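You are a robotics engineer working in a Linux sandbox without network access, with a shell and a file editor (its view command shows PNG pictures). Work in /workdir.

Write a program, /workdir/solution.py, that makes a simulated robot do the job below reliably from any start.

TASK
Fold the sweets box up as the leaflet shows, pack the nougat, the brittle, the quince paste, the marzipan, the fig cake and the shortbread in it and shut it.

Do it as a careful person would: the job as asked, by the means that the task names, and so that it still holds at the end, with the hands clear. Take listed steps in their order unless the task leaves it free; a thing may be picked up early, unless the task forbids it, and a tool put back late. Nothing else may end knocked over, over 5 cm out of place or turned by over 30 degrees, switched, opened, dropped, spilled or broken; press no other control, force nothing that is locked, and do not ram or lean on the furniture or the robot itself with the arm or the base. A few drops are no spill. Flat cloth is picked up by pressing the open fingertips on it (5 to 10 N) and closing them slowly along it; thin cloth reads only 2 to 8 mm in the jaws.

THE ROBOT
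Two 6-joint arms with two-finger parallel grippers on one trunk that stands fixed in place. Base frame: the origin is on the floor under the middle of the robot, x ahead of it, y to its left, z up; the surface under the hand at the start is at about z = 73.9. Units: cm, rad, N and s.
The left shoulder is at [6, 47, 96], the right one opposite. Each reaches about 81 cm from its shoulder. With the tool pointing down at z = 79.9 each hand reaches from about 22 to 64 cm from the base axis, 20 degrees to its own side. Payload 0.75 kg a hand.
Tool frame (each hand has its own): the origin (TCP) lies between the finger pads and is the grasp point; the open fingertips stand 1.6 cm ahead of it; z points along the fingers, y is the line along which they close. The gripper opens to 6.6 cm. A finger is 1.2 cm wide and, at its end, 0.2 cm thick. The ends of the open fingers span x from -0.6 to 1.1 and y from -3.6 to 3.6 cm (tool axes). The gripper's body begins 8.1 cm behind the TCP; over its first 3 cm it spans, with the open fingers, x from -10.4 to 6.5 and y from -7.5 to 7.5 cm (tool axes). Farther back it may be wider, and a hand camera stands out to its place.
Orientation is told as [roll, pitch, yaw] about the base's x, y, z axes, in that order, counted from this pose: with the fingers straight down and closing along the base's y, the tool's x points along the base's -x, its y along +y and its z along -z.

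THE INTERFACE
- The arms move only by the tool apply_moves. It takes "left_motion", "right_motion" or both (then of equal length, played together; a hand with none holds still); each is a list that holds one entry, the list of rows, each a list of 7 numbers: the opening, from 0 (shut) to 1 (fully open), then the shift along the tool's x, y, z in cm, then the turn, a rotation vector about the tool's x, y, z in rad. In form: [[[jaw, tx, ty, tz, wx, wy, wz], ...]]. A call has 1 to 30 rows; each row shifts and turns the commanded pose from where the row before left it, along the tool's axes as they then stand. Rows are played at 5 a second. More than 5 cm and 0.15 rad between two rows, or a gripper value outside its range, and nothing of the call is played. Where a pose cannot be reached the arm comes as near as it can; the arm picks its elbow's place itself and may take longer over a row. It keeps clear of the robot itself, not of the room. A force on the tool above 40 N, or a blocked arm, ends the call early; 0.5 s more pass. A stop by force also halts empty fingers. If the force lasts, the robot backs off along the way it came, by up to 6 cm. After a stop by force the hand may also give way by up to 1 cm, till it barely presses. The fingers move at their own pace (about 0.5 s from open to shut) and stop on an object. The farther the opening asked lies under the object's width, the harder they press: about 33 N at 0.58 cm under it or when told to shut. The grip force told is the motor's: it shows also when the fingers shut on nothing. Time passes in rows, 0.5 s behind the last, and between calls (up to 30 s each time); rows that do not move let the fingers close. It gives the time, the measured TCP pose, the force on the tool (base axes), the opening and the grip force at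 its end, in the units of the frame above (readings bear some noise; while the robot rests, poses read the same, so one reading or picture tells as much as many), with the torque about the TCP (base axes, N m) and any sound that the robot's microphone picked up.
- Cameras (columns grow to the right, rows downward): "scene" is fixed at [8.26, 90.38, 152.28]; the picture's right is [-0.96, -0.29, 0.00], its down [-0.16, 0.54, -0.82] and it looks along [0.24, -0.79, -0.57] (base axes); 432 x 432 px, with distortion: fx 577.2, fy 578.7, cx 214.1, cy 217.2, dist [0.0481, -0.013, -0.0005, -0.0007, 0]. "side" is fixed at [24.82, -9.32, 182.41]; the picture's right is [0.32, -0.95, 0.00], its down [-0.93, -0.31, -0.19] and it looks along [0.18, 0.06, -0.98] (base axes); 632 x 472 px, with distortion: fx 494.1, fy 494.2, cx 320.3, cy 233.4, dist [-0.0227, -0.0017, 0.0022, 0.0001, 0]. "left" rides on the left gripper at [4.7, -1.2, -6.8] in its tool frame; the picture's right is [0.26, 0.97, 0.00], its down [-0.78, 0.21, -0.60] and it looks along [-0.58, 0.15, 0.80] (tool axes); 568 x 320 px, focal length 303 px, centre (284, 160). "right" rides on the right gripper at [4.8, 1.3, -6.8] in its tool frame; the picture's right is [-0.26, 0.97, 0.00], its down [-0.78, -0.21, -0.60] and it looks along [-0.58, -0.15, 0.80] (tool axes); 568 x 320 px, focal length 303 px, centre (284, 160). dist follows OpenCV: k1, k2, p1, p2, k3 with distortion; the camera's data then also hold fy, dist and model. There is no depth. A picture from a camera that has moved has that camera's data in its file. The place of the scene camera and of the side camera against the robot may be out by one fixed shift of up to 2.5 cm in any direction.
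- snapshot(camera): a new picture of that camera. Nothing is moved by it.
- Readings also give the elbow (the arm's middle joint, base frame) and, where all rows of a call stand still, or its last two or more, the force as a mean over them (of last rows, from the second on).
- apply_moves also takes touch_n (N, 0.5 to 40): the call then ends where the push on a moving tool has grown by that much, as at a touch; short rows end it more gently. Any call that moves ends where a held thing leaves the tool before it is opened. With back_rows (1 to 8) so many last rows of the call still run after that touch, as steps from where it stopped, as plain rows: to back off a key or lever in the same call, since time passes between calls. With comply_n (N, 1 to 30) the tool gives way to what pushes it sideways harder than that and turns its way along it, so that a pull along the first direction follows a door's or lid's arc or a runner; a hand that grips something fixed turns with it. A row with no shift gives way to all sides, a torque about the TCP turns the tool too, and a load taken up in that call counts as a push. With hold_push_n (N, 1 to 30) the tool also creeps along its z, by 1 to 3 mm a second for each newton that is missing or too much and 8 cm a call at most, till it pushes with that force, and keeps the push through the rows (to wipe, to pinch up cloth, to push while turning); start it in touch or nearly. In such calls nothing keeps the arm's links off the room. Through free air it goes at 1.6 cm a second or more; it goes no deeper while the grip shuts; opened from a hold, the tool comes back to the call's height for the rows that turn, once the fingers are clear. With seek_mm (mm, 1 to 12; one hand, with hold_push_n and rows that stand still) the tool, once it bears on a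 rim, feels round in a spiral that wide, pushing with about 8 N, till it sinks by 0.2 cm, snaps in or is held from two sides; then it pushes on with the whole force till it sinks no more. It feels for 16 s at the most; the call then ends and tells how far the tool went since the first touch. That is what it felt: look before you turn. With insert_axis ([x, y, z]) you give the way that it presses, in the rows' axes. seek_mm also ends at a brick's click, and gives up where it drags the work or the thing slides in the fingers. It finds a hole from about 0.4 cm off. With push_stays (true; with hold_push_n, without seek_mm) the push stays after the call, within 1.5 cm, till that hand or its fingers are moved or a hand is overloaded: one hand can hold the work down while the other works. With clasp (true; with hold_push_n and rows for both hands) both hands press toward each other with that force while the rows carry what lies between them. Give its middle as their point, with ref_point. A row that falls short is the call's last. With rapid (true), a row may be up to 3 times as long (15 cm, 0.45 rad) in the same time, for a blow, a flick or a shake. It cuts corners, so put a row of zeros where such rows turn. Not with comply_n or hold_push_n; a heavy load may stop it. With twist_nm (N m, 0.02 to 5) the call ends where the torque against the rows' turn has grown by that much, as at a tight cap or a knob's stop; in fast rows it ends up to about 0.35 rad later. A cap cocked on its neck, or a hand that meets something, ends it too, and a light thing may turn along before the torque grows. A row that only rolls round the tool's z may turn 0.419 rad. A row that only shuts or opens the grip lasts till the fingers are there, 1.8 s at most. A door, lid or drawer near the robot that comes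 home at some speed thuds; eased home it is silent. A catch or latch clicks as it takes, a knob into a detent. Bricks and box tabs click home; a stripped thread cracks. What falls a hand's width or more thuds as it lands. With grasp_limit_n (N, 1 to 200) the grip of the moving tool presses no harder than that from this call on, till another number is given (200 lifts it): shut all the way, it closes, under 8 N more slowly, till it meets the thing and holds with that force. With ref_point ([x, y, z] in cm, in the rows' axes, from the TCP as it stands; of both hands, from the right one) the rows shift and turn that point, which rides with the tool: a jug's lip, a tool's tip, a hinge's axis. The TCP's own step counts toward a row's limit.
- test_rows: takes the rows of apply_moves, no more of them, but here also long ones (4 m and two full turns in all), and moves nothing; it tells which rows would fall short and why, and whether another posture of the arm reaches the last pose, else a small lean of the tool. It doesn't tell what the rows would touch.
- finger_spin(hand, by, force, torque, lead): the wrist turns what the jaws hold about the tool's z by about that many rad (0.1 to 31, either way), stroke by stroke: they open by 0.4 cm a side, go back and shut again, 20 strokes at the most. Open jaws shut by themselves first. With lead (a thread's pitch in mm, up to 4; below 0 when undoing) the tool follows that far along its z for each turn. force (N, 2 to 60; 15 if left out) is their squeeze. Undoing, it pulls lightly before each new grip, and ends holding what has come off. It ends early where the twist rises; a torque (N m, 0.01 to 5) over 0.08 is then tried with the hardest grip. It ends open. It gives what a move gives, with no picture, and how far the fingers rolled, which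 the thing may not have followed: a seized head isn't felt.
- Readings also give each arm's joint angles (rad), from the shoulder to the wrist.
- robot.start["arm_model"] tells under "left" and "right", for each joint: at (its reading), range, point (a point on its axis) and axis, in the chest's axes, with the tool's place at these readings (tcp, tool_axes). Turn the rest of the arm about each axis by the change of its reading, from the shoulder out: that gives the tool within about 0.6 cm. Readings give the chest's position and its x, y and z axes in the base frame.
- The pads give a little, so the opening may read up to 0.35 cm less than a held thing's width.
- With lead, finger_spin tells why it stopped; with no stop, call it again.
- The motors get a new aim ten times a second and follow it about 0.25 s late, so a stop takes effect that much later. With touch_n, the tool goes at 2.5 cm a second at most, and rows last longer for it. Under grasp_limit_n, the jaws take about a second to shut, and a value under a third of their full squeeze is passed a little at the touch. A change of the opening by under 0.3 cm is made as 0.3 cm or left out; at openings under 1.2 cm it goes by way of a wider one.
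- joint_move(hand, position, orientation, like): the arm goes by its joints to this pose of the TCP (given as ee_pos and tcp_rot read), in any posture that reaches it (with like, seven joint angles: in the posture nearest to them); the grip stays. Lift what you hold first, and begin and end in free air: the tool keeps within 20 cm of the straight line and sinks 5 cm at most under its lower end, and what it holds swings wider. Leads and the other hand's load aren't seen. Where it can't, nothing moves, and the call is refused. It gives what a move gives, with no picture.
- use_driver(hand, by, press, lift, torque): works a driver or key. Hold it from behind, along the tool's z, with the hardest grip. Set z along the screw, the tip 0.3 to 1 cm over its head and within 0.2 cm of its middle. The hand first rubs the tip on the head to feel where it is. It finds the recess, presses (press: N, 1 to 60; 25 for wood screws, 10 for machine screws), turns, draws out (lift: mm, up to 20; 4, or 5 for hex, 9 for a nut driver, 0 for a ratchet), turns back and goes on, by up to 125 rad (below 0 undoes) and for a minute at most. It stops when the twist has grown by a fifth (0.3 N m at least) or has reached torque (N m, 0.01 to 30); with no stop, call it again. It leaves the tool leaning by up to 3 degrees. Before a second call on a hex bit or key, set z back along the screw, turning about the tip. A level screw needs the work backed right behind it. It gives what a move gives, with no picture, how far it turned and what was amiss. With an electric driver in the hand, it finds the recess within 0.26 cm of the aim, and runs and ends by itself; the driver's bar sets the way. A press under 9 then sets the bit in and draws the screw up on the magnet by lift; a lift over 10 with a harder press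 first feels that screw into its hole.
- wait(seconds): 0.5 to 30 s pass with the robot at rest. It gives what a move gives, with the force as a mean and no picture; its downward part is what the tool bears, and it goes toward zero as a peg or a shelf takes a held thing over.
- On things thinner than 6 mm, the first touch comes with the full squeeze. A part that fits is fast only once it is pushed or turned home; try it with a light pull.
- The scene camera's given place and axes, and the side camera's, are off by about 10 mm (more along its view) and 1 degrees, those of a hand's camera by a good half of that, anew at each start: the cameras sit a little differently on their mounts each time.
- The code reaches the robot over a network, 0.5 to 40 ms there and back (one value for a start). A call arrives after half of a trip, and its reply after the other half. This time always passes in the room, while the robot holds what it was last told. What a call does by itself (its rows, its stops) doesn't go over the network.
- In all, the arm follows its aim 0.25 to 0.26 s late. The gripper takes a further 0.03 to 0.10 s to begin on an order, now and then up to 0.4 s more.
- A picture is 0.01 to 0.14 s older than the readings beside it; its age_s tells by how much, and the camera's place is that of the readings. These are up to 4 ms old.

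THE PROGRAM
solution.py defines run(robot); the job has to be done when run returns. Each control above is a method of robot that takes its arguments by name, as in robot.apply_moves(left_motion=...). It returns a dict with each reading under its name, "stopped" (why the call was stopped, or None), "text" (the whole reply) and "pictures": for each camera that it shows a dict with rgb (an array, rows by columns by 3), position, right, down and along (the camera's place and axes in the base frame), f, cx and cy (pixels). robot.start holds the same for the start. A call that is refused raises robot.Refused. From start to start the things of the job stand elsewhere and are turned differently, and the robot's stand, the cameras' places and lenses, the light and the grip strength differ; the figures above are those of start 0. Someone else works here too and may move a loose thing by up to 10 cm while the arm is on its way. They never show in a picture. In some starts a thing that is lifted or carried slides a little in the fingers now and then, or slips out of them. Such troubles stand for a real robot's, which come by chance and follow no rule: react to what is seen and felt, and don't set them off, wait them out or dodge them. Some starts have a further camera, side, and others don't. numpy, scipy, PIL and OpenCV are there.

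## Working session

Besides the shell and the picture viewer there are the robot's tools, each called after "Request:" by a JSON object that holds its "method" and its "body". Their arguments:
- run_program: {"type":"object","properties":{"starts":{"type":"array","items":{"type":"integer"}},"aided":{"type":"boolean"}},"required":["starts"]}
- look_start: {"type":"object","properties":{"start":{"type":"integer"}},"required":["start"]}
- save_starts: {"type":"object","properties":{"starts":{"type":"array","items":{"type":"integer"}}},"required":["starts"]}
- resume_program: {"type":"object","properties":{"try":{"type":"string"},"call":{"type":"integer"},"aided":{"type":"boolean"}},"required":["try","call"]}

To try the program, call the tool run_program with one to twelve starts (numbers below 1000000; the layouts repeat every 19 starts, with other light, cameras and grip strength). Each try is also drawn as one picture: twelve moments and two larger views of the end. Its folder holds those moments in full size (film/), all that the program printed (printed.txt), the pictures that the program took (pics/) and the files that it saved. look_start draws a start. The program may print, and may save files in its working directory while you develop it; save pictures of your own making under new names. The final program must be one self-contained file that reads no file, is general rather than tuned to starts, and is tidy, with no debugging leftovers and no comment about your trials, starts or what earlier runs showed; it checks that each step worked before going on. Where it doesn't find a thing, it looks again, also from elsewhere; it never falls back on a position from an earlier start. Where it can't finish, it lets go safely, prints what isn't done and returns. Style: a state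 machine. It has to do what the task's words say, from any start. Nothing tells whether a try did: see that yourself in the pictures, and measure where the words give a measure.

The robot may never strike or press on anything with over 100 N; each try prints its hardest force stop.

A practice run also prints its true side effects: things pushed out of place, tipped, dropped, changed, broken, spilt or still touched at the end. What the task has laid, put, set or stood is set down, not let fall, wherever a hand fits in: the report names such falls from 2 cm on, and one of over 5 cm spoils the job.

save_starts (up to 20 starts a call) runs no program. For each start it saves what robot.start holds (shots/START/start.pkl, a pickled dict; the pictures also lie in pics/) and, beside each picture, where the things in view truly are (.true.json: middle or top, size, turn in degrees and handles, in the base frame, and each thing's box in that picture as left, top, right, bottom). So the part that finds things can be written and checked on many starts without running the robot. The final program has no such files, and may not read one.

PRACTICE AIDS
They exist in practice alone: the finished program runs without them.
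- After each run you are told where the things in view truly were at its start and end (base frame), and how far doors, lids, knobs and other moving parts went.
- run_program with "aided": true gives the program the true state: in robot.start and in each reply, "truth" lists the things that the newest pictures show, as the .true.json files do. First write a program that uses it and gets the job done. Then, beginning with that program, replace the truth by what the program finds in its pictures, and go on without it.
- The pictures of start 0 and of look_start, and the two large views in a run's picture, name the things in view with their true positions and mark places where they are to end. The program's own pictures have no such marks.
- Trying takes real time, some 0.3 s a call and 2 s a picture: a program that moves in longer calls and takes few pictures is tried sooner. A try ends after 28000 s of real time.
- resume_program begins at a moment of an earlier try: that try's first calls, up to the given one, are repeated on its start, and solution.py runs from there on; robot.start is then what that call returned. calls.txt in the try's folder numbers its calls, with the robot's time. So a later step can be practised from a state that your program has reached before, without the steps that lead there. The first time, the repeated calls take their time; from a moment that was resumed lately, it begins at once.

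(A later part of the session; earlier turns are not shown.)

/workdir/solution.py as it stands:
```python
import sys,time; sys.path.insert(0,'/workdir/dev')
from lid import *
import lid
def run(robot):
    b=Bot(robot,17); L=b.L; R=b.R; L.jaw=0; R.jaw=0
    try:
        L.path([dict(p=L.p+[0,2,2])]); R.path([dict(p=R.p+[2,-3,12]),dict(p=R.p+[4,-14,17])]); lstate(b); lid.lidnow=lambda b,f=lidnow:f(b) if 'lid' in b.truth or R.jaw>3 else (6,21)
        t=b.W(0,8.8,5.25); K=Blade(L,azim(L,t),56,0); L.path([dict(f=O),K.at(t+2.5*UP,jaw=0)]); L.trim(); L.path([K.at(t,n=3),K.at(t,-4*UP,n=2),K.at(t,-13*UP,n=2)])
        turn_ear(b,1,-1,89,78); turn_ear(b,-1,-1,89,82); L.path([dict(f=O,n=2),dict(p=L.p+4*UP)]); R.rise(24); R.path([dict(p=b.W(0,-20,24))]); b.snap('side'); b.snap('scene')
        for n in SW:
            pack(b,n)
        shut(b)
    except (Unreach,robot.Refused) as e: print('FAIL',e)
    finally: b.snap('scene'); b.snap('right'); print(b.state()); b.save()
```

```bash
cd /workdir && sed -n 331,660p src/d_job.py && cat dev/harness.py dev/stage.sh dev/dry.py dev/build.sh
```

```text
        if self.look(front_wall=15, inner_wall=8)['front wall'] > 22:
            return
        sign = self.take_side('far', CURL_POSE)
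        box = self.box
        blade = Blade(left, -box.V, 48, OPEN)
        blade.hover(box.at(-3, 23.5, 0), 3)
        right.move(dict(on_side(box, 1, 88, sign, 5.5), n=4))
        left.move(blade.at(box.at(-3, 22, 1.6)), blade.at(box.at(-3, 18, 1.6), n=3))
        right.move(dict(on_side(box, 1, 88, sign, 1), n=4))
        right.release(4, 7)
        self.hold_floor()
        way = []
        for angle in (15, 25, 35, 45, 55, 65, 73, 73, 73):
            p, normal = under_inner_wall(box, -3, angle, 12, 3)
            way.append(blade.at(p, (2 + angle / 60) * normal))
        left.move(*way, blade.at(box.at(-3, 16, 7), n=3), blade.at(box.at(-3, 21, 7), n=2), blade.at(box.at(-3, 27, 13)),
                  blade.at(box.at(-6, 45, 16)))
        right.move(dict(f=ZERO, n=2))
        box['front wall'] = 33
        if self.look(front_wall=15, inner_wall=6)['front wall'] < 22:
            raise Trouble('the front wall has not stayed up')

    def crease(self):
        """Takes the inner wall, rolls it over to break its crease, and by it brings the box to the left hand."""
        hand, box = self.right, self.box
        if self.failures['crease', ]:
            self.look(front_wall=15, inner_wall=35)
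        if box['inner wall'] > 55:
            return
        front = box['front wall']

        def way(sign):
            rolling = [on_inner_wall(box, front, a, sign, m=0.25 * box.U, f=-3 * UP) for a in np.linspace(70, 146, 10)]
            return rolling + [on_inner_wall(box, a, 146, sign, m=0.35 * box.U, f=-9 * UP) for a in np.linspace(front, 14, 3)]

        sign = hand.easiest(way, (1, -1))
        p = on_inner_wall(box, front, front + box['inner wall'], sign)['p']
        hand.pinch(dict(p=p, R=on_inner_wall(box, front, 62, sign)['R']), 4.5, 8, 6.5)
        hand.move(*way(sign), dict(n=20))
        hand.check_pinch()
        hand.move(*[on_inner_wall(box, 14 + 16 * t, 141 - 41 * t, sign, f=ZERO) for t in np.linspace(0, 1, 6)],
                  *[on_inner_wall(between(box, FRONT_POSE, t), 30, 100, sign) for t in np.arange(1, 9) / 8])
        hand.trim(1)
        hand.release(3, 8)
        self.box = box.placed(*FRONT_POSE)
        self.box.update({'front wall': 23, 'wall top': 1, 'inner wall': 74})
        if self.look(front_wall=10, inner_wall=20)['inner wall'] < 55:
            raise Trouble('the inner wall has not stayed bent')

    def roll_in(self):
        """The left hand forks the front, rolls the inner wall down and squeezes; the right one presses on top."""
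        left, right = self.left, self.right
        if self.failures['roll_in', ] or self.failures['click', ]:
            self.look(front_wall=30, inner_wall=15)
        box = self.box

        def fork(v, z, lean, jaw, push=0, down=0, n=4):
            """Placed by the outer fingertip."""
            blade = Blade(left, -box.V, lean)
            half = (jaw / 2 + 0.1) * blade.up
            return dict(p=box.at(-3, v, z) + half, R=blade.R, jaw=jaw, f=-push * box.V - down * UP, ramp=True, n=n,
                        m=np.cross(half, push * box.V - down * UP) / 100)

        def inner_tip():
            p, R = left.pose()
            return (p - R[:, 1] * np.sign(R[:, 1] @ box.V) * (left.opening() / 2 + 0.1))[2]

        self.hold_floor()
        left.hover(fork(19, 3.4, 44, OPEN, n=1), OPEN, 12)
        left.move(fork(13, 3.4, 44, OPEN, n=3), fork(10.6, 4, 44, OPEN, 4), fork(10.6, 4, 44, 4.2, 3, 1),
                  fork(10.7, 4.4, 20, 3.7, 1, 5))
        for lean, force in zip((15, 10, 5, 3, 3, 3, 3, 3, 3, 3), (9, 12, 15, 15, 18, 18, 18, 18, 20, 20)):
            z = inner_tip()
            jaw = max(2.6, 0.6 + 3.1 * np.sqrt(1 - np.clip((5.8 - z) / 3, 0, 0.9) ** 2))
            left.move(fork(10.7, max(1, z - 0.3 - jaw * sin(lean)), lean, jaw, 0, force, 3))
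            if z < 1.8:
                break
        if inner_tip() > 2.5:
            raise Trouble('the inner wall does not go down')
        left.move(fork(10.5, 1, 0, 2, 0, 5, 3), fork(10.4, 1, 0, 0.9, 0, 2, 3), dict(jaw=0, n=4),
                  dict(jaw=1.4, f=ZERO, n=2), dict(p=box.at(-3, 9.75, 3), n=3), dict(jaw=0, n=4))
        left.check_pinch()
        thumb, top = Blade(right, box.V, 58), box.at(6, 11.2, 5.2)
        thumb.R = max((thumb.R, flipped(thumb.R)), key=lambda R: right.margin([dict(p=top, R=R)]) - 0.2 * R[0, 0])
        right.move(dict(f=ZERO, n=2), dict(p=right.p + 8 * UP + 5 * box.U))
        right.move(thumb.at(top + 4 * UP - 3 * box.V), thumb.at(top + 1.8 * UP))
        right.trim()
        thumb.press(top, 12)
        for force in (19, 23, 27):
            if right.force()[2] < 30:
                right.move(thumb.at(top, -force * UP, n=3))
        left.move(dict(jaw=1.3, n=5))
        left.move(dict(jaw=0, n=3))
        right.move(thumb.at(top, n=3), thumb.at(top + 4 * UP - 3 * box.V), thumb.at(top + 14 * UP - 8 * box.V))
        left.release(4, 7)
        left.move(dict(p=left.p + vec(0, 16, 4)))
        box.update({'front wall': 85, 'wall top': 80, 'inner wall': 100, 'near side': 88, 'far side': 88,
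                    'near front ear': 90, 'far front ear': 90})
        if self.look(front_wall=20)['front wall'] < 78:
            box.update({'wall top': 25, 'inner wall': 76})
            raise Trouble('the front has sprung open')
        box['front wall'] = 90

    def click(self):
        """Presses on the inner edge of the front until the tabs click home."""
        hand = self.left
        for u in (-1, 2, -4):
            tip = self.box.at(u, 8.7, 5.25)
            blade = Blade(hand, hand.heading(tip), 56)
            blade.hover(tip, 2)
            blade.press(tip, 12)
            for force in (19, 23, 27, 30, 33):
                if hand.force()[2] < 33:
                    hand.move(blade.at(tip, -force * UP, n=3))
            hand.move(blade.at(tip, n=3), blade.at(tip + 2 * UP + self.box.V), blade.at(tip + 5 * UP + 4 * self.box.V))
            if 'click' in self.rig.heard:
                hand.move(dict(p=hand.p + vec(0, 12, 4)))
                self.box.update({'wall top': 90, 'inner wall': 90, 'near side': 89, 'far side': 89})
                return
        raise Trouble('the tabs have not clicked')

    # --- the lid

    def lid_look(self, **creases):
        return self.holding_look(self.hold_tray, LID_VIEWS, back_wall=8, lid=8, **creases)

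    def lid_clearance(self):
        return 9 + (LID + WALL) * sin(self.box['back wall'] + self.box['lid'])

    def lift_wing(self, part):
        """Takes a wing of the raised lid from its end and bends it up."""
        name, hand = Lid.PARTS[part], self.right
        box = self.lid_look(**{name: 20})
        if box[name] > 45:
            return
        lid = Lid(box, box['back wall'], box['lid'])

        def way(option):
            return [lid.grip(part, a, (1.4, 14.5), *option, m=lid.axis(part) * 0.4 * min(1, a / 60))
                    for a in np.linspace(max(0, box[name]), 126, 12)]

        option = hand.easiest(way, [(sign, slant) for sign in (1, -1) for slant in (62, 70, 78, 86)])
        hand.pinch(way(option)[0], 5, self.lid_clearance(), 5.5)
        hand.move(*way(option)[1:], dict(n=5))
        hand.check_pinch()
        hand.move(*[lid.grip(part, a, (1.4, 14.5), *option, f=ZERO) for a in np.linspace(118, 68, 6)])
        hand.release(3, 6)
        box[name] = 64

    def press_part(self, part):
        """Lays the lid on the table and presses a wing or the flap nearly flat on it, so that it stays upright."""
        name, hand = Lid.PARTS[part], self.right
        box = self.lid_look(**{name: 20})
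        if part and box[name] < 40:
            return 'lift_wing', part
        flat, where = Lid(box, 0, 0), (2.8, {0: 0, 1: 9.5, -1: 11}[part])

        def way(sign):
            down = [Lid(box, box['back wall'] * (1 - t), box['lid'] * (1 - t))
                    .grip(part, box[name] + min(1, 1.3 * t) * (79 - box[name]), where, sign) for t in np.linspace(0, 1, 7)]
            return down + [flat.grip(part, a, where, sign, f=-max(0, a / 10 - 8) * UP,
                                     m=flat.axis(part) * (a - 79) / 240) for a in np.linspace(85, 139, 9)]

        sign = hand.easiest(way, (1, -1))
        hand.pinch(way(sign)[0], 4, self.lid_clearance() + 3, 4)
        hand.move(*way(sign)[1:])
        hand.check_pinch()

        def pressing(angle, force, n=1):
            return dict(p=flat.grip(part, angle, where, sign)['p'], f=-force * UP, n=n)

        hand.move(pressing(146, 8), pressing(154, 10), pressing(160, 12), pressing(163, 12, 2), grasp_limit_n=9)
        for force in (17, 22):
            if hand.pose()[0][2] > 0.85 and hand.force()[2] < 24:
                hand.move(pressing(163, force, 2))
        self.rig.call('wait', seconds=5)
        hand.move(pressing(150, 6, 2), *[flat.grip(part, a, where, sign, f=ZERO) for a in np.linspace(132, 92, 6)],
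                  grasp_limit_n=200)
        hand.release(2.5, 6)
        box.update({name: 92 if part else 84, 'back wall': 0, 'lid': 0})
        return None

    def lid_up(self):
        """Raises the lid by its flap, so that it stays high enough for a hand to get under it."""
        hand = self.right
        box = self.lid_look(near_wing=10, far_wing=10, flap=10)

        def way(sign):
            return [Lid(box, 0.8 * a, 0.2 * a).grip(0, box['flap'] - (box['flap'] - 62) * a / 88, (2.4, 0), sign)
                    for a in np.linspace(0, 88, 13)]

        sign = hand.easiest(way, (1, -1))
        hand.pinch(way(sign)[0], 3.5, 12, 4)
        hand.move(*way(sign)[1:], dict(n=10))
        hand.move(*[Lid(box, 0.6 * a, 0.4 * a).grip(0, box['flap'], (2.4, 0), sign) for a in (60, 45, 32)])
        hand.release(3, 5)
        box.update({'back wall': 10, 'lid': 18})
        self.look(LID_VIEWS, back_wall=10, lid=10)
        if box['back wall'] + box['lid'] < 16:
            raise Trouble('the lid has not stayed up')

    # --- the sweets

    def find(self, name):
        """Where a sweet lies on the table; all that are seen on the way are noted."""
        for x, y in SWEET_VIEWS:
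            if name in self.sweets:
                break
            view = self.picture(self.left, vec(x, y, 0), TOOL_DOWN, 38, 14)
            for other, sweet in SWEETS.items() if view else ():
                found = find_sweet(view, sweet, vec(44, 14, 0), 32)
                if found.score > 0.3 and self.box.local(found.p)[1] > FLOOR:
                    self.sweets[other] = found
        if name not in self.sweets:
            raise Trouble(f'the {name} is not to be seen')
        return self.sweets.pop(name)

    def grasp_for(self, sweet, found, lean):
        """The orientation and width of the grasp that best matches the lean with which the sweet is to be set down."""
        hand, options = self.left, []
        for turn in (0, 90, 180, 270) if sweet.length < 5.5 else (0, 180):
            for skew in (0, -12, 12):
                heading = arc(X, Y, found.yaw + turn + skew)
                if heading @ hand.heading(found.p) > -0.1:
                    options += [(abs(own - lean) + 1.5 * abs(skew) + 4 * (turn % 180 > 0), own, heading,
                                 sweet.length if turn % 180 else sweet.width) for own in range(0, 46, 5)]
        for _, own, heading, width in sorted(options, key=lambda option: option[0]):
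            R = leaning(heading, own, np.cross(UP, heading))
            if hand.margin([dict(p=found.p + z * UP, R=R) for z in (8, 0.6)]) > 0.03:
                return R, width
        raise Trouble('the sweet is out of reach')

    def pack(self, name):
        hand, camera, sweet = self.left, self.cameras['left'], SWEETS[name]
        if self.held_down or self.failures['pack', name]:
            self.unhold()
            self.look(LID_VIEWS)
        box = self.box
        slot = box.at(*sweet.slot, 0.7 + CARD)
        for lean in range(12, 46, 3):
            setting = leaning(-box.V, lean, box.U)
            if hand.margin([dict(p=slot + z * UP, R=setting) for z in (7, 0)]) > 0.03:
                break
        found = self.find(name)
        R, width = self.grasp_for(sweet, found, lean)
        hand.rise(9, OPEN)
        hand.jump(dict(p=found.p + 9 * UP, R=R))
        for height, half in ((3.3, 14), (3.3, 4), (3.3, 4), (None, 4)):
            before, found = found, find_sweet(camera.shoot(), sweet, found.p, half)
            if found.score < 0.25:
                raise Trouble(f'the {name} is not where it was')
            if hand.p[2] < 4 and norm(found.p - before.p) < 0.5 and abs(sin(found.yaw - before.yaw)) < 0.1:
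                break
            if height is None:
                raise Trouble(f'the {name} does not keep its place')
            R, width = self.grasp_for(sweet, found, lean)
            hand.hover(dict(p=found.p + height * UP, R=R), min(OPEN, width + 2.2), 9)
        hand.move(dict(p=found.p + 0.65 * UP, n=3))
        hand.move(dict(jaw=0, n=6), grasp_limit_n=5)
        gripped = hand.opening()
        if not -0.7 < gripped - width < 0.9:
            raise Trouble(f'the {name} is not in the fingers')
        over = slot[2] + 5.6 + abs(R[2, 2] - setting[2, 2]) * sweet.length
        hand.move(dict(p=found.p + 3.5 * UP, n=3), dict(p=box.at(sweet.slot[0], 18, 4.5), R=setting),
                  dict(p=box.at(sweet.slot[0], 15, over)), dict(p=box.at(*sweet.slot, over)), dict(p=slot + 2.4 * UP))
        if hand.opening() < gripped - 0.8:
            raise Trouble(f'the {name} has slipped out')
        hand.trim()
        hand.move(dict(p=slot - CARD * UP, n=4), {})
        hand.move(dict(jaw=hand.opening() + 0.8, n=3), dict(p=slot + 8 * UP), grasp_limit_n=200)
        if find_sweet(camera.shoot(), sweet, box.at(*sweet.slot, CARD), 3).score < 0.2:
            raise Trouble(f'the {name} is not in its place')

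    # --- shutting

    def shut(self):
        """The right hand pushes the back wall up and tips the lid over; the left one tucks the flap in."""
        left, right = self.left, self.right
        box = self.lid_look()
        upright = Blade(right, box.V, 66).R

        def push(v, z, lean, jaw=0, force=0, n=1):
            blade = Blade(right, box.V, lean, jaw)
            blade.R = turned(box.U, lean - 66) @ upright
            return blade.at(box.at(0, v, z), force * box.V, jaw=jaw, ramp=True, n=n)

        finger = Blade(left, left.heading(box.at(0, 8.8, 0)), 56)

        def tuck(angle, gap=0.0, n=1):
            return finger.at(box.at(0, LID * sin(angle) - FLOOR + gap, max(5.7, 3.05 + LID * cos(angle))), n=n)

        lid = Lid(box, box['back wall'], box['lid'])
        _, v, z = box.local(lid.hinge + 16.5 * lid.along - 1.5 * lid.inside)
        v, z = min(v, -24), min(z, 13)
        right.hover(push(v - 10, z, 66), 0, self.lid_clearance() + 2)
        right.move(push(v, z, 66), push(-24, 13, 66), push(-18, 13, 66), push(-15.5, 9, 66, n=3), push(-14.5, 4.3, 66, n=4),
                   push(-10.4, 4.2, 66, 0, 2, 6))
        if box.local(right.pose()[0])[1] < -11.5:
            raise Trouble('the back wall does not come up')
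        right.move(push(-10.4, 4.2, 66, OPEN, 2, 5), push(-10.6, 4.2, 25, OPEN, n=8))
        self.held_down = None
        left.move(dict(f=ZERO, n=2), finger.at(box.at(0, 10.5, 5.8)), finger.at(box.at(0, 14, 7)), tuck(69, 3.5))
        right.move(push(-10.6, 4.2, 21, OPEN, n=3))
        left.trim()
        left.move(tuck(69, n=5))
        self.rig.together({left: [tuck(a, -0.1, 4) for a in (75.5, 82)],
                           right: [push(-10.6, 4.2, 90 - a, OPEN, n=4) for a in (75.5, 82)]})
        left.move(finger.at(box.at(0, 12, 8), n=3))
        right.move(push(-10.4, 4.2, 8, OPEN, n=4))
        top = box.at(0, 7.5, 5.3)
        finger = Blade(left, left.heading(top), 38)
        finger.hover(top, 3)
        finger.press(top, 16)
        right.move(dict(p=right.p - 2 * box.V + 3 * UP, f=ZERO, n=3), dict(p=right.p - 2 * box.V + 12 * UP))
        left.move(finger.at(top, n=2), finger.at(top + 2 * UP, n=4), finger.at(top + 10 * UP + 16 * box.V))
        box.update({'back wall': 88, 'lid': 90, 'flap': 90})

    def check(self):
        box = self.look(back_wall=15, lid=15, flap=30)
        if box['back wall'] + box['lid'] < 170 or box['flap'] < 55:
            print('The lid has not stayed shut.')
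            return 'shut',
        return None


def run(robot):
    job = Job(robot)
    while job.step():
        pass


# ---- development harness (not part of the final program)
import pickle, time, os, traceback
RESUME = None
STOP = None
np.set_printoptions(precision=2, suppress=True, linewidth=220, legacy='1.25')
def dbg(*a):
    with open('dbg.txt', 'a') as f: print(*a, file=f)
TRUE = {'near': 'right', 'far': 'left'}
def true_name(k):
    w = k.split(); n = ' '.join(TRUE.get(x, x) for x in w)
    return 'lid flap' if k == 'flap' else n.replace('wing', 'lid wing')
def short(k): return ''.join(w[0] for w in k.split())
class Spy:
    def __init__(s, robot, start): s.r, s.start, s.Refused, s.n, s.job, s.truth, s.pics = robot, start, robot.Refused, 0, None, {}, 0
    def __getattr__(s, control):
        def call(**k):
            s.n += 1
            try: r = getattr(s.r, control)(**k)
            except s.Refused as e: dbg(s.n, control, 'REFUSED', e); raise
            fr = [f.name for f in traceback.extract_stack()[:-1] if f.name not in ('call', 'play', 'move', 'step', 'run', '<module>', '<listcomp>', '<lambda>')][-2:]
            if control == 'snapshot':
                s.truth = {t['name'].replace('sweets box ', ''): t for t in r.get('truth', [])}; s.pics += 1
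                pickle.dump(dict(cam=k['camera'], pic=r['pictures'][k['camera']], read={a: b for a, b in r.items() if a not in ('pictures', 'text', 'truth')}, truth=s.truth), open(f'snaps/{s.n}.pkl', 'wb'))
            elif s.job:
                s.job.rig.reply.update(r); out = []
                for h in (s.job.left, s.job.right):
                    if h.name + '_motion' in k or k.get('hand') == h.name:
                        p, R = h.pose(); e = '' if 'hand' in k else f'e{(p - h.p).round(1)}'
                        out.append(f"{h.name[0]}{s.job.box.local(p).round(1)}{e} F{h.force().round().astype(int)} j{h.opening()}")
                dbg(s.n, f"{r['time_s']:.0f}s", '.'.join(fr), *out, r['stopped'] or '', *[l for l in r['text'].splitlines() if l.startswith('heard')])
            return r
        return call
def true_state(T):
    b = T.get('sweets box'); out = f"{b['centre'][:2]} {(b['yaw']) % 360 - 180:.1f} t{b.get('tilt')}" if b else ''
    return out + ' ' + ' '.join(f"{short(k)}={T[true_name(k)]['now']:.0f}" for k in BOX_KEYS[3:] if abs(T.get(true_name(k), {}).get('now', 0)) > 1)
HAND = ('offsets', 'bias', 'jaw', 'q', 'sent', 'slack', 'f', 'm', 'p', 'R')
def run(robot):
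    os.makedirs('snaps', exist_ok=True); os.makedirs('states', exist_ok=True); t0 = time.time()
    saved = RESUME and pickle.load(open('/workdir/runs/%s/states/%d.pkl' % RESUME, 'rb'))
    spy = Spy(robot, dict(robot.start, **({**saved['reply'], 'arm_model': saved['model']} if saved else {})))
    job = spy.job = Job(spy)
    if saved:
        spy.n = RESUME[1]; job.box = Box(**saved['box']); job.index, job.failures, job.held_down, job.rig.heard = saved['rest']
        job.index = job.states.index(saved['state']) if saved['state'] in job.states else job.index
        job.sweets = {k: Sighting(*v) for k, v in saved['sweets'].items()}
        for h in (job.left, job.right):
            vars(h).update(saved[h.name]); c = job.cameras[h.name] = Camera.__new__(Camera); vars(c).update(saved['cam' + h.name], hand=h)
    edges = BoxFit.by_edges
    def by_edges(fit, *a):
        edges(fit, *a)
        if fit.keys: dbg(f"   fit {spy.n} q{fit.quality:.2f} n{fit.matched}", *[f'{short(k)}={v:.1f}' for k, v in fit.values().items()], '| TRUE', true_state(spy.truth))
        return fit
    BoxFit.by_edges = by_edges
    G = Job.step.__globals__; finder, cal = G['find_sweet'], G['calibrate']
    def find(view, sweet, *a):
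        f = finder(view, sweet, *a); n = [k for k, v in SWEETS.items() if v is sweet][0]; t = spy.truth.get(n)
        dbg(f'   sweet {spy.n} {n} {f.p.round(1)} {f.yaw:.0f} s{f.score:.2f}', *(['err', (f.p - t['centre'])[:2].round(1), round((f.yaw - t['yaw'] + 90) % 180 - 90), 'tilt', t.get('tilt')] if t else []))
        return f
    def calib(views, box):
        r = cal(views, box); dbg('   calibrated', r, len(views), box.pose, '| TRUE', true_state(spy.truth), *[np.degrees(h.offsets).round(1) for h in (job.left, job.right)]); return r
    G['find_sweet'], G['calibrate'] = find, calib
    G['print'] = lambda *a: (dbg('!!!', *a), __import__('builtins').print(*[str(x)[:130] for x in a]))
    try:
        while True:
            state = job.states[job.index]
            d = dict(model=spy.start['arm_model'], reply={k: v for k, v in job.rig.reply.items() if k not in ('pictures', 'truth')}, box=dict(job.box), state=state,
                     rest=(job.index, job.failures, job.held_down, job.rig.heard), sweets={k: tuple(v) for k, v in job.sweets.items()})
            for h in (job.left, job.right):
                d[h.name] = {k: getattr(h, k) for k in HAND}
                if h.name in job.cameras: d['cam' + h.name] = {k: v for k, v in vars(job.cameras[h.name]).items() if k != 'hand'}
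            pickle.dump(d, open(f'states/{spy.n}.pkl', 'wb'))
            dbg(f"=== {state} call {spy.n} sim {job.rig.reply['time_s']:.0f} real {time.time() - t0:.0f} at {time.strftime('%H:%M:%S')} pics {spy.pics}")
            if STOP and state[:len(STOP)] == STOP or sum(job.failures.values()) >= MAXFAIL or not job.step(): break
    finally:
        dbg(f"=== end call {spy.n} sim {job.rig.reply['time_s']:.0f} real {time.time() - t0:.0f} at {time.strftime('%H:%M:%S')}")
MAXFAIL = 99
#!/bin/bash
# usage: dev/stage.sh "RESUME=('091_start3',120); STOP=('curl',); MAXFAIL=2"
cd /workdir; dev/build.sh && (cat dev/final.py dev/harness.py; echo "$1") > solution.py && python3 -m py_compile solution.py
"""Kinematic dry run of dev/final.py: python3 dev/dry.py [starts] ; looks return the expected state plus a small error"""
import sys,pickle,json,time; sys.path.insert(0,'/workdir/dev')
import final
from final import *
np.set_printoptions(precision=2,suppress=True,linewidth=200,legacy='1.25')
class Fake:
    class Refused(Exception): pass
    def __init__(s,n):
        s.start=pickle.load(open(f'/workdir/shots/{n}/start.pkl','rb')); s.r=dict(s.start); s.calls=0; s.pics=0; s.width=.19
        s.arm={h:Arm(s.start['arm_model'][h],s.start['chest position']) for h in('left','right')}; s.q={h:np.array(s.r[h+'_joint angles'])[JOINTS] for h in s.arm}
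    def out(s):
        s.calls+=1
        for h,a in s.arm.items():
            p,R,_=a.forward(s.q[h]); s.r[h+'_ee_pos']=list(p+TABLE); s.r[h+'_tcp_rot']=list(Rotation.from_matrix(R@TOOL_DOWN).as_euler('xyz')); s.r[h+'_joint angles']=list(np.insert(s.q[h],2,0))
        return dict(s.r,stopped=None,text='heard: click')
    def apply_moves(s,left_motion=None,right_motion=None,**k):
        for h,mo in(('left',left_motion),('right',right_motion)):
            if not mo: continue
            assert 1<=len(mo[0])<=30; json.dumps(mo); p,R,_=s.arm[h].forward(s.q[h])
            for r in mo[0]: p=p+R@r[1:4]; R=R@spin(r[4:]); s.q[h],e=s.arm[h].inverse(p,R,s.q[h]); s.r[h+'_opening']=round(max(s.width,r[0]*6.6),2)
        s.r['time_s']+=.5+.2*len((left_motion or right_motion)[0]); return s.out()
    def joint_move(s,hand,position,orientation,like): s.q[hand]=np.array(like)[JOINTS]; s.r['time_s']+=2; return s.out()
    def wait(s,seconds): s.r['time_s']+=seconds; return s.out()
    def snapshot(s,camera): s.pics+=1; return s.out()
def truth(n):
    T={}
    for c in('scene','side','left','right'):
        try: d=json.load(open(f'/workdir/shots/{n}/pics/000_{c}.true.json'))
        except FileNotFoundError: continue
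        for t in (d['things'] if isinstance(d,dict) else d): T[t['name']]=t
    return T
def dry(n,noise=1,verbose=False,psi=None):
    f=Fake(n); job=Job(f); T=truth(n); rnd=np.random.default_rng(n); b=T['sweets box']; P=[*b['centre'][:2],b['yaw']%360-180]
    class Fit:
        quality=1
        def __init__(s,view,box,spreads): s.box=box; s.first=spreads['x']==7
        def by_area(s,c=0): return s
        def by_edges(s): return s
        def values(s):
            if s.first: return dict(zip(BOX_KEYS,P))
            st=job.states[job.index]; v={}
            if st[0] in('place','shift','crease') and getattr(job,'noised',None)!=tuple(s.box.pose): v=dict(zip(BOX_KEYS,s.box.pose+noise*rnd.uniform(-1,1,3)*[.8,.8,3])); job.noised=tuple(v.values())
            if st[0]=='raise_ear' and s.box[st[1]+' back ear']==40: v[st[1]+' back ear']=52
            if st[0]=='tip' and psi: v['back wall'],v['lid']=psi
            return v
    final.BoxFit=Fit; final.calibrate=lambda v,b:[5,5]; Camera.learn_card=Camera.learn_mount=lambda *a:None; View.__init__=View.refresh=lambda *a:None; Hand.trim=lambda *a:None
    def find(view,sw,c,half):
        nm=[k for k,v in SWEETS.items() if v is sw][0]; t=T[nm]
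        if half==3: f.width=.19; return Sighting(c,0,1)
        return Sighting(vec(*t['centre'][:2],0),t['yaw'],1)
    final.find_sweet=find; g=Job.grasp_for
    def grasp(s,*a): R,w=g(s,*a); f.width=w; return R,w
    job.grasp_for=lambda *a:grasp(job,*a); final.print=lambda *a:print('  ',n,*a)
    while True:
        st=job.states[job.index]; t=f.r['time_s']; k=f.pics; c=time.process_time(); ok=job.step()
        if verbose: print(st,round(f.r['time_s']-t),'s',f.pics-k,'pics',round(time.process_time()-c,1),'cpu')
        if not ok: break
        if job.failures[st]: job.index=job.states.index(st)+1; job.failures.clear()
        if job.index>=len(job.states): break
    print(n,np.round(P),'sim',round(f.r['time_s']),'calls',f.calls,'pics',f.pics); return job
if __name__=='__main__':
    for n in map(int,sys.argv[1:]): dry(n,verbose=len(sys.argv)==2)
#!/bin/bash
cd /workdir; cat src/[a-z]_*.py > dev/final.py; python3 -m py_compile dev/final.py
```

```bash
cd /workdir && dev/stage.sh "STOP=('fold_side','near'); MAXFAIL=2" && ls runs | tail -3
```

```text
088_start17
089_start17
090_start17
```

Request:
{"method": "run_program", "body": {"starts": [3,17,8,11], "aided": true}}

```text
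start 3: the program crashed; ended at 0 s after 0 calls; force stops 0; side effects: none; picture: runs/091_start3/film.png
truly, at the start (base frame, cm): sweets box middle [36.7, -13.3, 74.0], turned 180.0 degrees; nougat middle [32.1, 12.3, 74.8], turned 1.0 degrees; sweets box inside top [36.7, -13.5, 74.2], turned 180.0 degrees; brittle middle [31.9, 22.7, 74.8], turned 2.0 degrees; quince paste middle [42.2, 12.4, 74.8], turned 9.0 degrees; marzipan middle [42.3, 19.7, 74.8], turned 23.0 degrees; fig cake middle [57.0, 9.4, 74.8], turned -31.0 degrees; shortbread middle [53.8, 22.6, 74.8], turned 1.0 degrees; sweets box left side middle [49.3, -13.3, 74.0], turned to 0.0 degrees (shut 90.0, open 0.0); sweets box front wall middle [36.7, -0.7, 74.0], turned to -0.0 degrees (shut 90.0, open 0.0); sweets box back wall middle [36.6, -25.9, 74.0], turned to -0.0 degrees (shut 90.0, open 0.0); sweets box wall top middle [36.7, 2.1, 74.0], turned to -0.0 degrees (shut 90.0, open 0.0); sweets box left front ear middle [49.3, -0.6, 74.0], turned to -0.0 degrees (shut 90.0, open 0.0); sweets box right side middle [24.1, -13.3, 74.0], turned to 0.0 degrees (shut 90.0, open 0.0); sweets box left back ear middle [49.2, -25.9, 74.0], turned to 0.0 degrees (shut 90.0, open 0.0); sweets box inner wall middle [36.7, 4.8, 74.0], turned to 0.0 degrees (shut 90.0, open 0.0)
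truly, at the end (base frame, cm): sweets box middle [36.7, -13.3, 74.0], turned 180.0 degrees; nougat middle [32.1, 12.3, 74.8], turned 1.0 degrees; sweets box inside top [36.7, -13.5, 74.2], turned 180.0 degrees; brittle middle [31.9, 22.7, 74.8], turned 2.0 degrees; quince paste middle [42.2, 12.4, 74.8], turned 9.0 degrees; marzipan middle [42.3, 19.7, 74.8], turned 23.0 degrees; fig cake middle [57.0, 9.4, 74.8], turned -31.0 degrees; shortbread middle [53.8, 22.6, 74.8], turned 1.0 degrees; sweets box left side middle [49.3, -13.3, 74.0], turned to 0.0 degrees (shut 90.0, open 0.0); sweets box front wall middle [36.7, -0.7, 74.0], turned to -0.0 degrees (shut 90.0, open 0.0); sweets box back wall middle [36.6, -25.9, 74.0], turned to -0.0 degrees (shut 90.0, open 0.0); sweets box wall top middle [36.7, 2.1, 74.0], turned to -0.0 degrees (shut 90.0, open 0.0); sweets box left front ear middle [49.3, -0.6, 74.0], turned to -0.0 degrees (shut 90.0, open 0.0); sweets box right side middle [24.1, -13.3, 74.0], turned to 0.0 degrees (shut 90.0, open 0.0); sweets box left back ear middle [49.2, -25.9, 74.0], turned to 0.0 degrees (shut 90.0, open 0.0); sweets box inner wall middle [36.7, 4.8, 74.0], turned to 0.0 degrees (shut 90.0, open 0.0)
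truly, parts that move: sweets box left side turns from 90 (shut) to 0 (open) degrees: 0 at the start, 0 to 0 on the way, 0 at the end; sweets box front wall turns from 90 (shut) to 0 (open) degrees: -0 at the start, -0 to -0 on the way, -0 at the end; sweets box back wall turns from 90 (shut) to 0 (open) degrees: -0 at the start, -0 to -0 on the way, -0 at the end; sweets box wall top turns from 90 (shut) to 0 (open) degrees: -0 at the start, -0 to -0 on the way, -0 at the end; sweets box left front ear turns from 90 (shut) to 0 (open) degrees: -0 at the start, -0 to -0 on the way, -0 at the end; sweets box right side turns from 90 (shut) to 0 (open) degrees: 0 at the start, 0 to 0 on the way, 0 at the end; sweets box left back ear turns from 90 (shut) to 0 (open) degrees: 0 at the start, 0 to 0 on the way, 0 at the end; sweets box inner wall turns from 90 (shut) to 0 (open) degrees: 0 at the start, 0 to 0 on the way, 0 at the end
Traceback (most recent call last):
  File "solution.py", line 1635, in run
    dbg(f"=== {state} call {spy.n} sim {job.rig.reply['time_s']:.0f} real {time.time() - t0:.0f} at {time.strftime('%H:%M:%S')} pics {spy.pics}")
    ~~~^^^^^^^^^^^^^^^^^^^^^^^^^^^^^^^^^^^^^^^^^^^^^^^^^^^^^^^^^^^^^^^^^^^^^^^^^^^^^^^^^^^^^^^^^^^^^^^^^^^^^^^^^^^^^^^^^^^^^^^^^^^^^^^^^^^^^^^^^^
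  File "solution.py", line 1570, in dbg
    with open('dbg.txt', 'a') as f: print(*a, file=f)
                                    ~~~~~^^^^^^^^^^^^
TypeError: run.<locals>.<lambda>() got an unexpected keyword argument 'file'

During handling of the above exception, another exception occurred:

Traceback (most recent call last):
  File "solution.py", line 1638, in run
    dbg(f"=== end call {spy.n} sim {job.rig.reply['time_s']:.0f} real {time.time() - t0:.0f} at {time.strftime('%H:%M:%S')}")
    ~~~^^^^^^^^^^^^^^^^^^^^^^^^^^^^^^^^^^^^^^^^^^^^^^^^^^^^^^^^^^^^^^^^^^^^^^^^^^^^^^^^^^^^^^^^^^^^^^^^^^^^^^^^^^^^^^^^^^^^^^
  File "solution.py", line 1570, in dbg
    with open('dbg.txt', 'a') as f: print(*a, file=f)
                                    ~~~~~^^^^^^^^^^^^
TypeError: run.<locals>.<lambda>() got an unexpected keyword argument 'file'

start 17: the program crashed; ended at 0 s after 0 calls; force stops 0; side effects: none; picture: runs/091_start17/film.png
truly, at the start (base frame, cm): sweets box middle [41.2, -15.1, 74.0], turned -179.0 degrees; nougat middle [28.4, 10.8, 74.8], turned 5.0 degrees; sweets box inside top [41.2, -15.3, 74.2], turned -179.0 degrees; brittle middle [29.3, 21.3, 74.8], turned -24.0 degrees; quince paste middle [39.0, 9.9, 74.8], turned -4.0 degrees; marzipan middle [40.4, 23.0, 74.8], turned -30.0 degrees; fig cake middle [56.7, 9.2, 74.8], turned 20.0 degrees; shortbread middle [48.5, 11.5, 74.8], turned 36.0 degrees; sweets box inner wall middle [40.9, 3.0, 74.0], turned to 0.0 degrees (shut 90.0, open 0.0); sweets box right side middle [28.6, -15.4, 74.0], turned to 0.0 degrees (shut 90.0, open 0.0); sweets box wall top middle [40.9, 0.3, 74.0], turned to -0.0 degrees (shut 90.0, open 0.0); sweets box right front ear middle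 [28.4, -2.6, 74.0], turned to -0.0 degrees (shut 90.0, open 0.0); sweets box front wall middle [41.0, -2.5, 74.0], turned to -0.0 degrees (shut 90.0, open 0.0); sweets box right back ear middle [28.8, -27.9, 74.0], turned to 0.0 degrees (shut 90.0, open 0.0); sweets box back wall middle [41.4, -27.8, 74.0], turned to -0.0 degrees (shut 90.0, open 0.0); sweets box left side middle [53.8, -14.9, 74.0], turned to 0.0 degrees (shut 90.0, open 0.0)
truly, at the end (base frame, cm): sweets box middle [41.2, -15.1, 74.0], turned -179.0 degrees; nougat middle [28.4, 10.8, 74.8], turned 5.0 degrees; sweets box inside top [41.2, -15.3, 74.2], turned -179.0 degrees; brittle middle [29.3, 21.3, 74.8], turned -24.0 degrees; quince paste middle [39.0, 9.9, 74.8], turned -4.0 degrees; marzipan middle [40.4, 23.0, 74.8], turned -30.0 degrees; fig cake middle [56.7, 9.2, 74.8], turned 20.0 degrees; shortbread middle [48.5, 11.5, 74.8], turned 36.0 degrees; sweets box inner wall middle [40.9, 3.0, 74.0], turned to 0.0 degrees (shut 90.0, open 0.0); sweets box right side middle [28.6, -15.4, 74.0], turned to 0.0 degrees (shut 90.0, open 0.0); sweets box wall top middle [40.9, 0.3, 74.0], turned to -0.0 degrees (shut 90.0, open 0.0); sweets box right front ear middle [28.4, -2.6, 74.0], turned to -0.0 degrees (shut 90.0, open 0.0); sweets box front wall middle [41.0, -2.5, 74.0], turned to -0.0 degrees (shut 90.0, open 0.0); sweets box right back ear middle [28.8, -27.9, 74.0], turned to 0.0 degrees (shut 90.0, open 0.0); sweets box back wall middle [41.4, -27.8, 74.0], turned to -0.0 degrees (shut 90.0, open 0.0); sweets box left side middle [53.8, -14.9, 74.0], turned to 0.0 degrees (shut 90.0, open 0.0)
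truly, parts that move: sweets box inner wall turns from 90 (shut) to 0 (open) degrees: 0 at the start, 0 to 0 on the way, 0 at the end; sweets box right side turns from 90 (shut) to 0 (open) degrees: 0 at the start, 0 to 0 on the way, 0 at the end; sweets box wall top turns from 90 (shut) to 0 (open) degrees: -0 at the start, -0 to -0 on the way, -0 at the end; sweets box right front ear turns from 90 (shut) to 0 (open) degrees: -0 at the start, -0 to -0 on the way, -0 at the end; sweets box front wall turns from 90 (shut) to 0 (open) degrees: -0 at the start, -0 to -0 on the way, -0 at the end; sweets box right back ear turns from 90 (shut) to 0 (open) degrees: 0 at the start, 0 to 0 on the way, 0 at the end; sweets box back wall turns from 90 (shut) to 0 (open) degrees: -0 at the start, -0 to -0 on the way, -0 at the end; sweets box left side turns from 90 (shut) to 0 (open) degrees: 0 at the start, 0 to 0 on the way, 0 at the end
Traceback (most recent call last):
  File "solution.py", line 1635, in run
    dbg(f"=== {state} call {spy.n} sim {job.rig.reply['time_s']:.0f} real {time.time() - t0:.0f} at {time.strftime('%H:%M:%S')} pics {spy.pics}")
    ~~~^^^^^^^^^^^^^^^^^^^^^^^^^^^^^^^^^^^^^^^^^^^^^^^^^^^^^^^^^^^^^^^^^^^^^^^^^^^^^^^^^^^^^^^^^^^^^^^^^^^^^^^^^^^^^^^^^^^^^^^^^^^^^^^^^^^^^^^^^^
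  File "solution.py", line 1570, in dbg
    with open('dbg.txt', 'a') as f: print(*a, file=f)
                                    ~~~~~^^^^^^^^^^^^
TypeError: run.<locals>.<lambda>() got an unexpected keyword argument 'file'

During handling of the above exception, another exception occurred:

Traceback (most recent call last):
  File "solution.py", line 1638, in run
    dbg(f"=== end call {spy.n} sim {job.rig.reply['time_s']:.0f} real {time.time() - t0:.0f} at {time.strftime('%H:%M:%S')}")
    ~~~^^^^^^^^^^^^^^^^^^^^^^^^^^^^^^^^^^^^^^^^^^^^^^^^^^^^^^^^^^^^^^^^^^^^^^^^^^^^^^^^^^^^^^^^^^^^^^^^^^^^^^^^^^^^^^^^^^^^^^
  File "solution.py", line 1570, in dbg
    with open('dbg.txt', 'a') as f: print(*a, file=f)
                                    ~~~~~^^^^^^^^^^^^
TypeError: run.<locals>.<lambda>() got an unexpected keyword argument 'file'

start 8: the program crashed; ended at 0 s after 0 calls; force stops 0; side effects: none; picture: runs/091_start8/film.png
truly, at the start (base frame, cm): sweets box middle [37.7, -15.0, 74.0], turned 156.0 degrees; nougat middle [30.6, 12.1, 74.8], turned -17.0 degrees; sweets box inside top [37.6, -15.2, 74.2], turned 156.0 degrees; brittle middle [30.3, 20.0, 74.8], turned 24.0 degrees; quince paste middle [44.3, 13.0, 74.8], turned 7.0 degrees; marzipan middle [41.7, 23.3, 74.8], turned -5.0 degrees; fig cake middle [56.6, 4.9, 74.8], turned 5.0 degrees; shortbread middle [60.6, 12.4, 74.8], turned 24.0 degrees; sweets box right side middle [26.2, -9.9, 74.0], turned to 0.0 degrees (shut 90.0, open 0.0); sweets box front wall middle [42.9, -3.5, 74.0], turned to -0.0 degrees (shut 90.0, open 0.0); sweets box right front ear middle [31.4, 1.8, 74.0], turned to -0.0 degrees (shut 90.0, open 0.0); sweets box wall top middle [44.0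, -1.0, 74.0], turned to -0.0 degrees (shut 90.0, open 0.0); sweets box inner wall middle [45.1, 1.5, 74.0], turned to 0.0 degrees (shut 90.0, open 0.0); sweets box back wall middle [32.5, -26.5, 74.0], turned to -0.0 degrees (shut 90.0, open 0.0); sweets box right back ear middle [21.1, -21.4, 74.0], turned to 0.0 degrees (shut 90.0, open 0.0); sweets box left side middle [49.2, -20.2, 74.0], turned to 0.0 degrees (shut 90.0, open 0.0)
truly, at the end (base frame, cm): sweets box middle [37.7, -15.0, 74.0], turned 156.0 degrees; nougat middle [30.6, 12.1, 74.8], turned -17.0 degrees; sweets box inside top [37.6, -15.2, 74.2], turned 156.0 degrees; brittle middle [30.3, 20.0, 74.8], turned 24.0 degrees; quince paste middle [44.3, 13.0, 74.8], turned 7.0 degrees; marzipan middle [41.7, 23.3, 74.8], turned -5.0 degrees; fig cake middle [56.6, 4.9, 74.8], turned 5.0 degrees; shortbread middle [60.6, 12.4, 74.8], turned 24.0 degrees; sweets box right side middle [26.2, -9.9, 74.0], turned to 0.0 degrees (shut 90.0, open 0.0); sweets box front wall middle [42.9, -3.5, 74.0], turned to -0.0 degrees (shut 90.0, open 0.0); sweets box right front ear middle [31.4, 1.8, 74.0], turned to -0.0 degrees (shut 90.0, open 0.0); sweets box wall top middle [44.0, -1.0, 74.0], turned to -0.0 degrees (shut 90.0, open 0.0); sweets box inner wall middle [45.1, 1.5, 74.0], turned to 0.0 degrees (shut 90.0, open 0.0); sweets box back wall middle [32.5, -26.5, 74.0], turned to -0.0 degrees (shut 90.0, open 0.0); sweets box right back ear middle [21.1, -21.4, 74.0], turned to 0.0 degrees (shut 90.0, open 0.0); sweets box left side middle [49.2, -20.2, 74.0], turned to 0.0 degrees (shut 90.0, open 0.0)
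truly, parts that move: sweets box right side turns from 90 (shut) to 0 (open) degrees: 0 at the start, 0 to 0 on the way, 0 at the end; sweets box front wall turns from 90 (shut) to 0 (open) degrees: -0 at the start, -0 to -0 on the way, -0 at the end; sweets box right front ear turns from 90 (shut) to 0 (open) degrees: -0 at the start, -0 to -0 on the way, -0 at the end; sweets box wall top turns from 90 (shut) to 0 (open) degrees: -0 at the start, -0 to -0 on the way, -0 at the end; sweets box inner wall turns from 90 (shut) to 0 (open) degrees: 0 at the start, 0 to 0 on the way, 0 at the end; sweets box back wall turns from 90 (shut) to 0 (open) degrees: -0 at the start, -0 to -0 on the way, -0 at the end; sweets box right back ear turns from 90 (shut) to 0 (open) degrees: 0 at the start, 0 to 0 on the way, 0 at the end; sweets box left side turns from 90 (shut) to 0 (open) degrees: 0 at the start, 0 to 0 on the way, 0 at the end
Traceback (most recent call last):
  File "solution.py", line 1635, in run
    dbg(f"=== {state} call {spy.n} sim {job.rig.reply['time_s']:.0f} real {time.time() - t0:.0f} at {time.strftime('%H:%M:%S')} pics {spy.pics}")
    ~~~^^^^^^^^^^^^^^^^^^^^^^^^^^^^^^^^^^^^^^^^^^^^^^^^^^^^^^^^^^^^^^^^^^^^^^^^^^^^^^^^^^^^^^^^^^^^^^^^^^^^^^^^^^^^^^^^^^^^^^^^^^^^^^^^^^^^^^^^^^
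  File "solution.py", line 1570, in dbg
    with open('dbg.txt', 'a') as f: print(*a, file=f)
                                    ~~~~~^^^^^^^^^^^^
TypeError: run.<locals>.<lambda>() got an unexpected keyword argument 'file'

During handling of the above exception, another exception occurred:

Traceback (most recent call last):
  File "solution.py", line 1638, in run
    dbg(f"=== end call {spy.n} sim {job.rig.reply['time_s']:.0f} real {time.time() - t0:.0f} at {time.strftime('%H:%M:%S')}")
    ~~~^^^^^^^^^^^^^^^^^^^^^^^^^^^^^^^^^^^^^^^^^^^^^^^^^^^^^^^^^^^^^^^^^^^^^^^^^^^^^^^^^^^^^^^^^^^^^^^^^^^^^^^^^^^^^^^^^^^^^^
  File "solution.py", line 1570, in dbg
    with open('dbg.txt', 'a') as f: print(*a, file=f)
                                    ~~~~~^^^^^^^^^^^^
TypeError: run.<locals>.<lambda>() got an unexpected keyword argument 'file'

start 11: the program crashed; ended at 0 s after 0 calls; force stops 0; side effects: none; picture: runs/091_start11/film.png
truly, at the start (base frame, cm): sweets box middle [43.2, -22.4, 74.0], turned 167.0 degrees; nougat middle [34.8, 7.4, 74.8], turned 17.0 degrees; sweets box inside top [43.2, -22.6, 74.2], turned 167.0 degrees; brittle middle [33.7, 17.9, 74.8], turned -10.0 degrees; quince paste middle [47.7, 9.6, 74.8], turned -9.0 degrees; marzipan middle [45.9, 20.5, 74.8], turned 16.0 degrees; fig cake middle [57.8, 1.8, 74.8], turned -29.0 degrees; shortbread middle [58.5, 17.5, 74.8], turned 28.0 degrees; sweets box right side middle [30.9, -19.5, 74.0], turned to 0.0 degrees (shut 90.0, open 0.0); sweets box right front ear middle [33.9, -7.1, 74.0], turned to -0.0 degrees (shut 90.0, open 0.0); sweets box front wall middle [46.1, -10.1, 74.0], turned to -0.0 degrees (shut 90.0, open 0.0); sweets box wall top middle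 [46.7, -7.4, 74.0], turned to -0.0 degrees (shut 90.0, open 0.0); sweets box right back ear middle [28.1, -31.8, 74.0], turned to 0.0 degrees (shut 90.0, open 0.0); sweets box inner wall middle [47.4, -4.7, 74.0], turned to 0.0 degrees (shut 90.0, open 0.0); sweets box back wall middle [40.4, -34.7, 74.0], turned to -0.0 degrees (shut 90.0, open 0.0); sweets box left side middle [55.5, -25.3, 74.0], turned to 0.0 degrees (shut 90.0, open 0.0)
truly, at the end (base frame, cm): sweets box middle [43.2, -22.4, 74.0], turned 167.0 degrees; nougat middle [34.8, 7.4, 74.8], turned 17.0 degrees; sweets box inside top [43.2, -22.6, 74.2], turned 167.0 degrees; brittle middle [33.7, 17.9, 74.8], turned -10.0 degrees; quince paste middle [47.7, 9.6, 74.8], turned -9.0 degrees; marzipan middle [45.9, 20.5, 74.8], turned 16.0 degrees; fig cake middle [57.8, 1.8, 74.8], turned -29.0 degrees; shortbread middle [58.5, 17.5, 74.8], turned 28.0 degrees; sweets box right side middle [30.9, -19.5, 74.0], turned to 0.0 degrees (shut 90.0, open 0.0); sweets box right front ear middle [33.9, -7.1, 74.0], turned to -0.0 degrees (shut 90.0, open 0.0); sweets box front wall middle [46.1, -10.1, 74.0], turned to -0.0 degrees (shut 90.0, open 0.0); sweets box wall top middle [46.7, -7.4, 74.0], turned to -0.0 degrees (shut 90.0, open 0.0); sweets box right back ear middle [28.1, -31.8, 74.0], turned to 0.0 degrees (shut 90.0, open 0.0); sweets box inner wall middle [47.4, -4.7, 74.0], turned to 0.0 degrees (shut 90.0, open 0.0); sweets box back wall middle [40.4, -34.7, 74.0], turned to -0.0 degrees (shut 90.0, open 0.0); sweets box left side middle [55.5, -25.3, 74.0], turned to 0.0 degrees (shut 90.0, open 0.0)
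truly, parts that move: sweets box right side turns from 90 (shut) to 0 (open) degrees: 0 at the start, 0 to 0 on the way, 0 at the end; sweets box right front ear turns from 90 (shut) to 0 (open) degrees: -0 at the start, -0 to -0 on the way, -0 at the end; sweets box front wall turns from 90 (shut) to 0 (open) degrees: -0 at the start, -0 to -0 on the way, -0 at the end; sweets box wall top turns from 90 (shut) to 0 (open) degrees: -0 at the start, -0 to -0 on the way, -0 at the end; sweets box right back ear turns from 90 (shut) to 0 (open) degrees: 0 at the start, 0 to 0 on the way, 0 at the end; sweets box inner wall turns from 90 (shut) to 0 (open) degrees: 0 at the start, 0 to 0 on the way, 0 at the end; sweets box back wall turns from 90 (shut) to 0 (open) degrees: -0 at the start, -0 to -0 on the way, -0 at the end; sweets box left side turns from 90 (shut) to 0 (open) degrees: 0 at the start, 0 to 0 on the way, 0 at the end
Traceback (most recent call last):
  File "solution.py", line 1635, in run
    dbg(f"=== {state} call {spy.n} sim {job.rig.reply['time_s']:.0f} real {time.time() - t0:.0f} at {time.strftime('%H:%M:%S')} pics {spy.pics}")
    ~~~^^^^^^^^^^^^^^^^^^^^^^^^^^^^^^^^^^^^^^^^^^^^^^^^^^^^^^^^^^^^^^^^^^^^^^^^^^^^^^^^^^^^^^^^^^^^^^^^^^^^^^^^^^^^^^^^^^^^^^^^^^^^^^^^^^^^^^^^^^
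  File "solution.py", line 1570, in dbg
    with open('dbg.txt', 'a') as f: print(*a, file=f)
                                    ~~~~~^^^^^^^^^^^^
TypeError: run.<locals>.<lambda>() got an unexpected keyword argument 'file'

During handling of the above exception, another exception occurred:

Traceback (most recent call last):
  File "solution.py", line 1638, in run
    dbg(f"=== end call {spy.n} sim {job.rig.reply['time_s']:.0f} real {time.time() - t0:.0f} at {time.strftime('%H:%M:%S')}")
    ~~~^^^^^^^^^^^^^^^^^^^^^^^^^^^^^^^^^^^^^^^^^^^^^^^^^^^^^^^^^^^^^^^^^^^^^^^^^^^^^^^^^^^^^^^^^^^^^^^^^^^^^^^^^^^^^^^^^^^^^^
  File "solution.py", line 1570, in dbg
    with open('dbg.txt', 'a') as f: print(*a, file=f)
                                    ~~~~~^^^^^^^^^^^^
TypeError: run.<locals>.<lambda>() got an unexpected keyword argument 'file'
```

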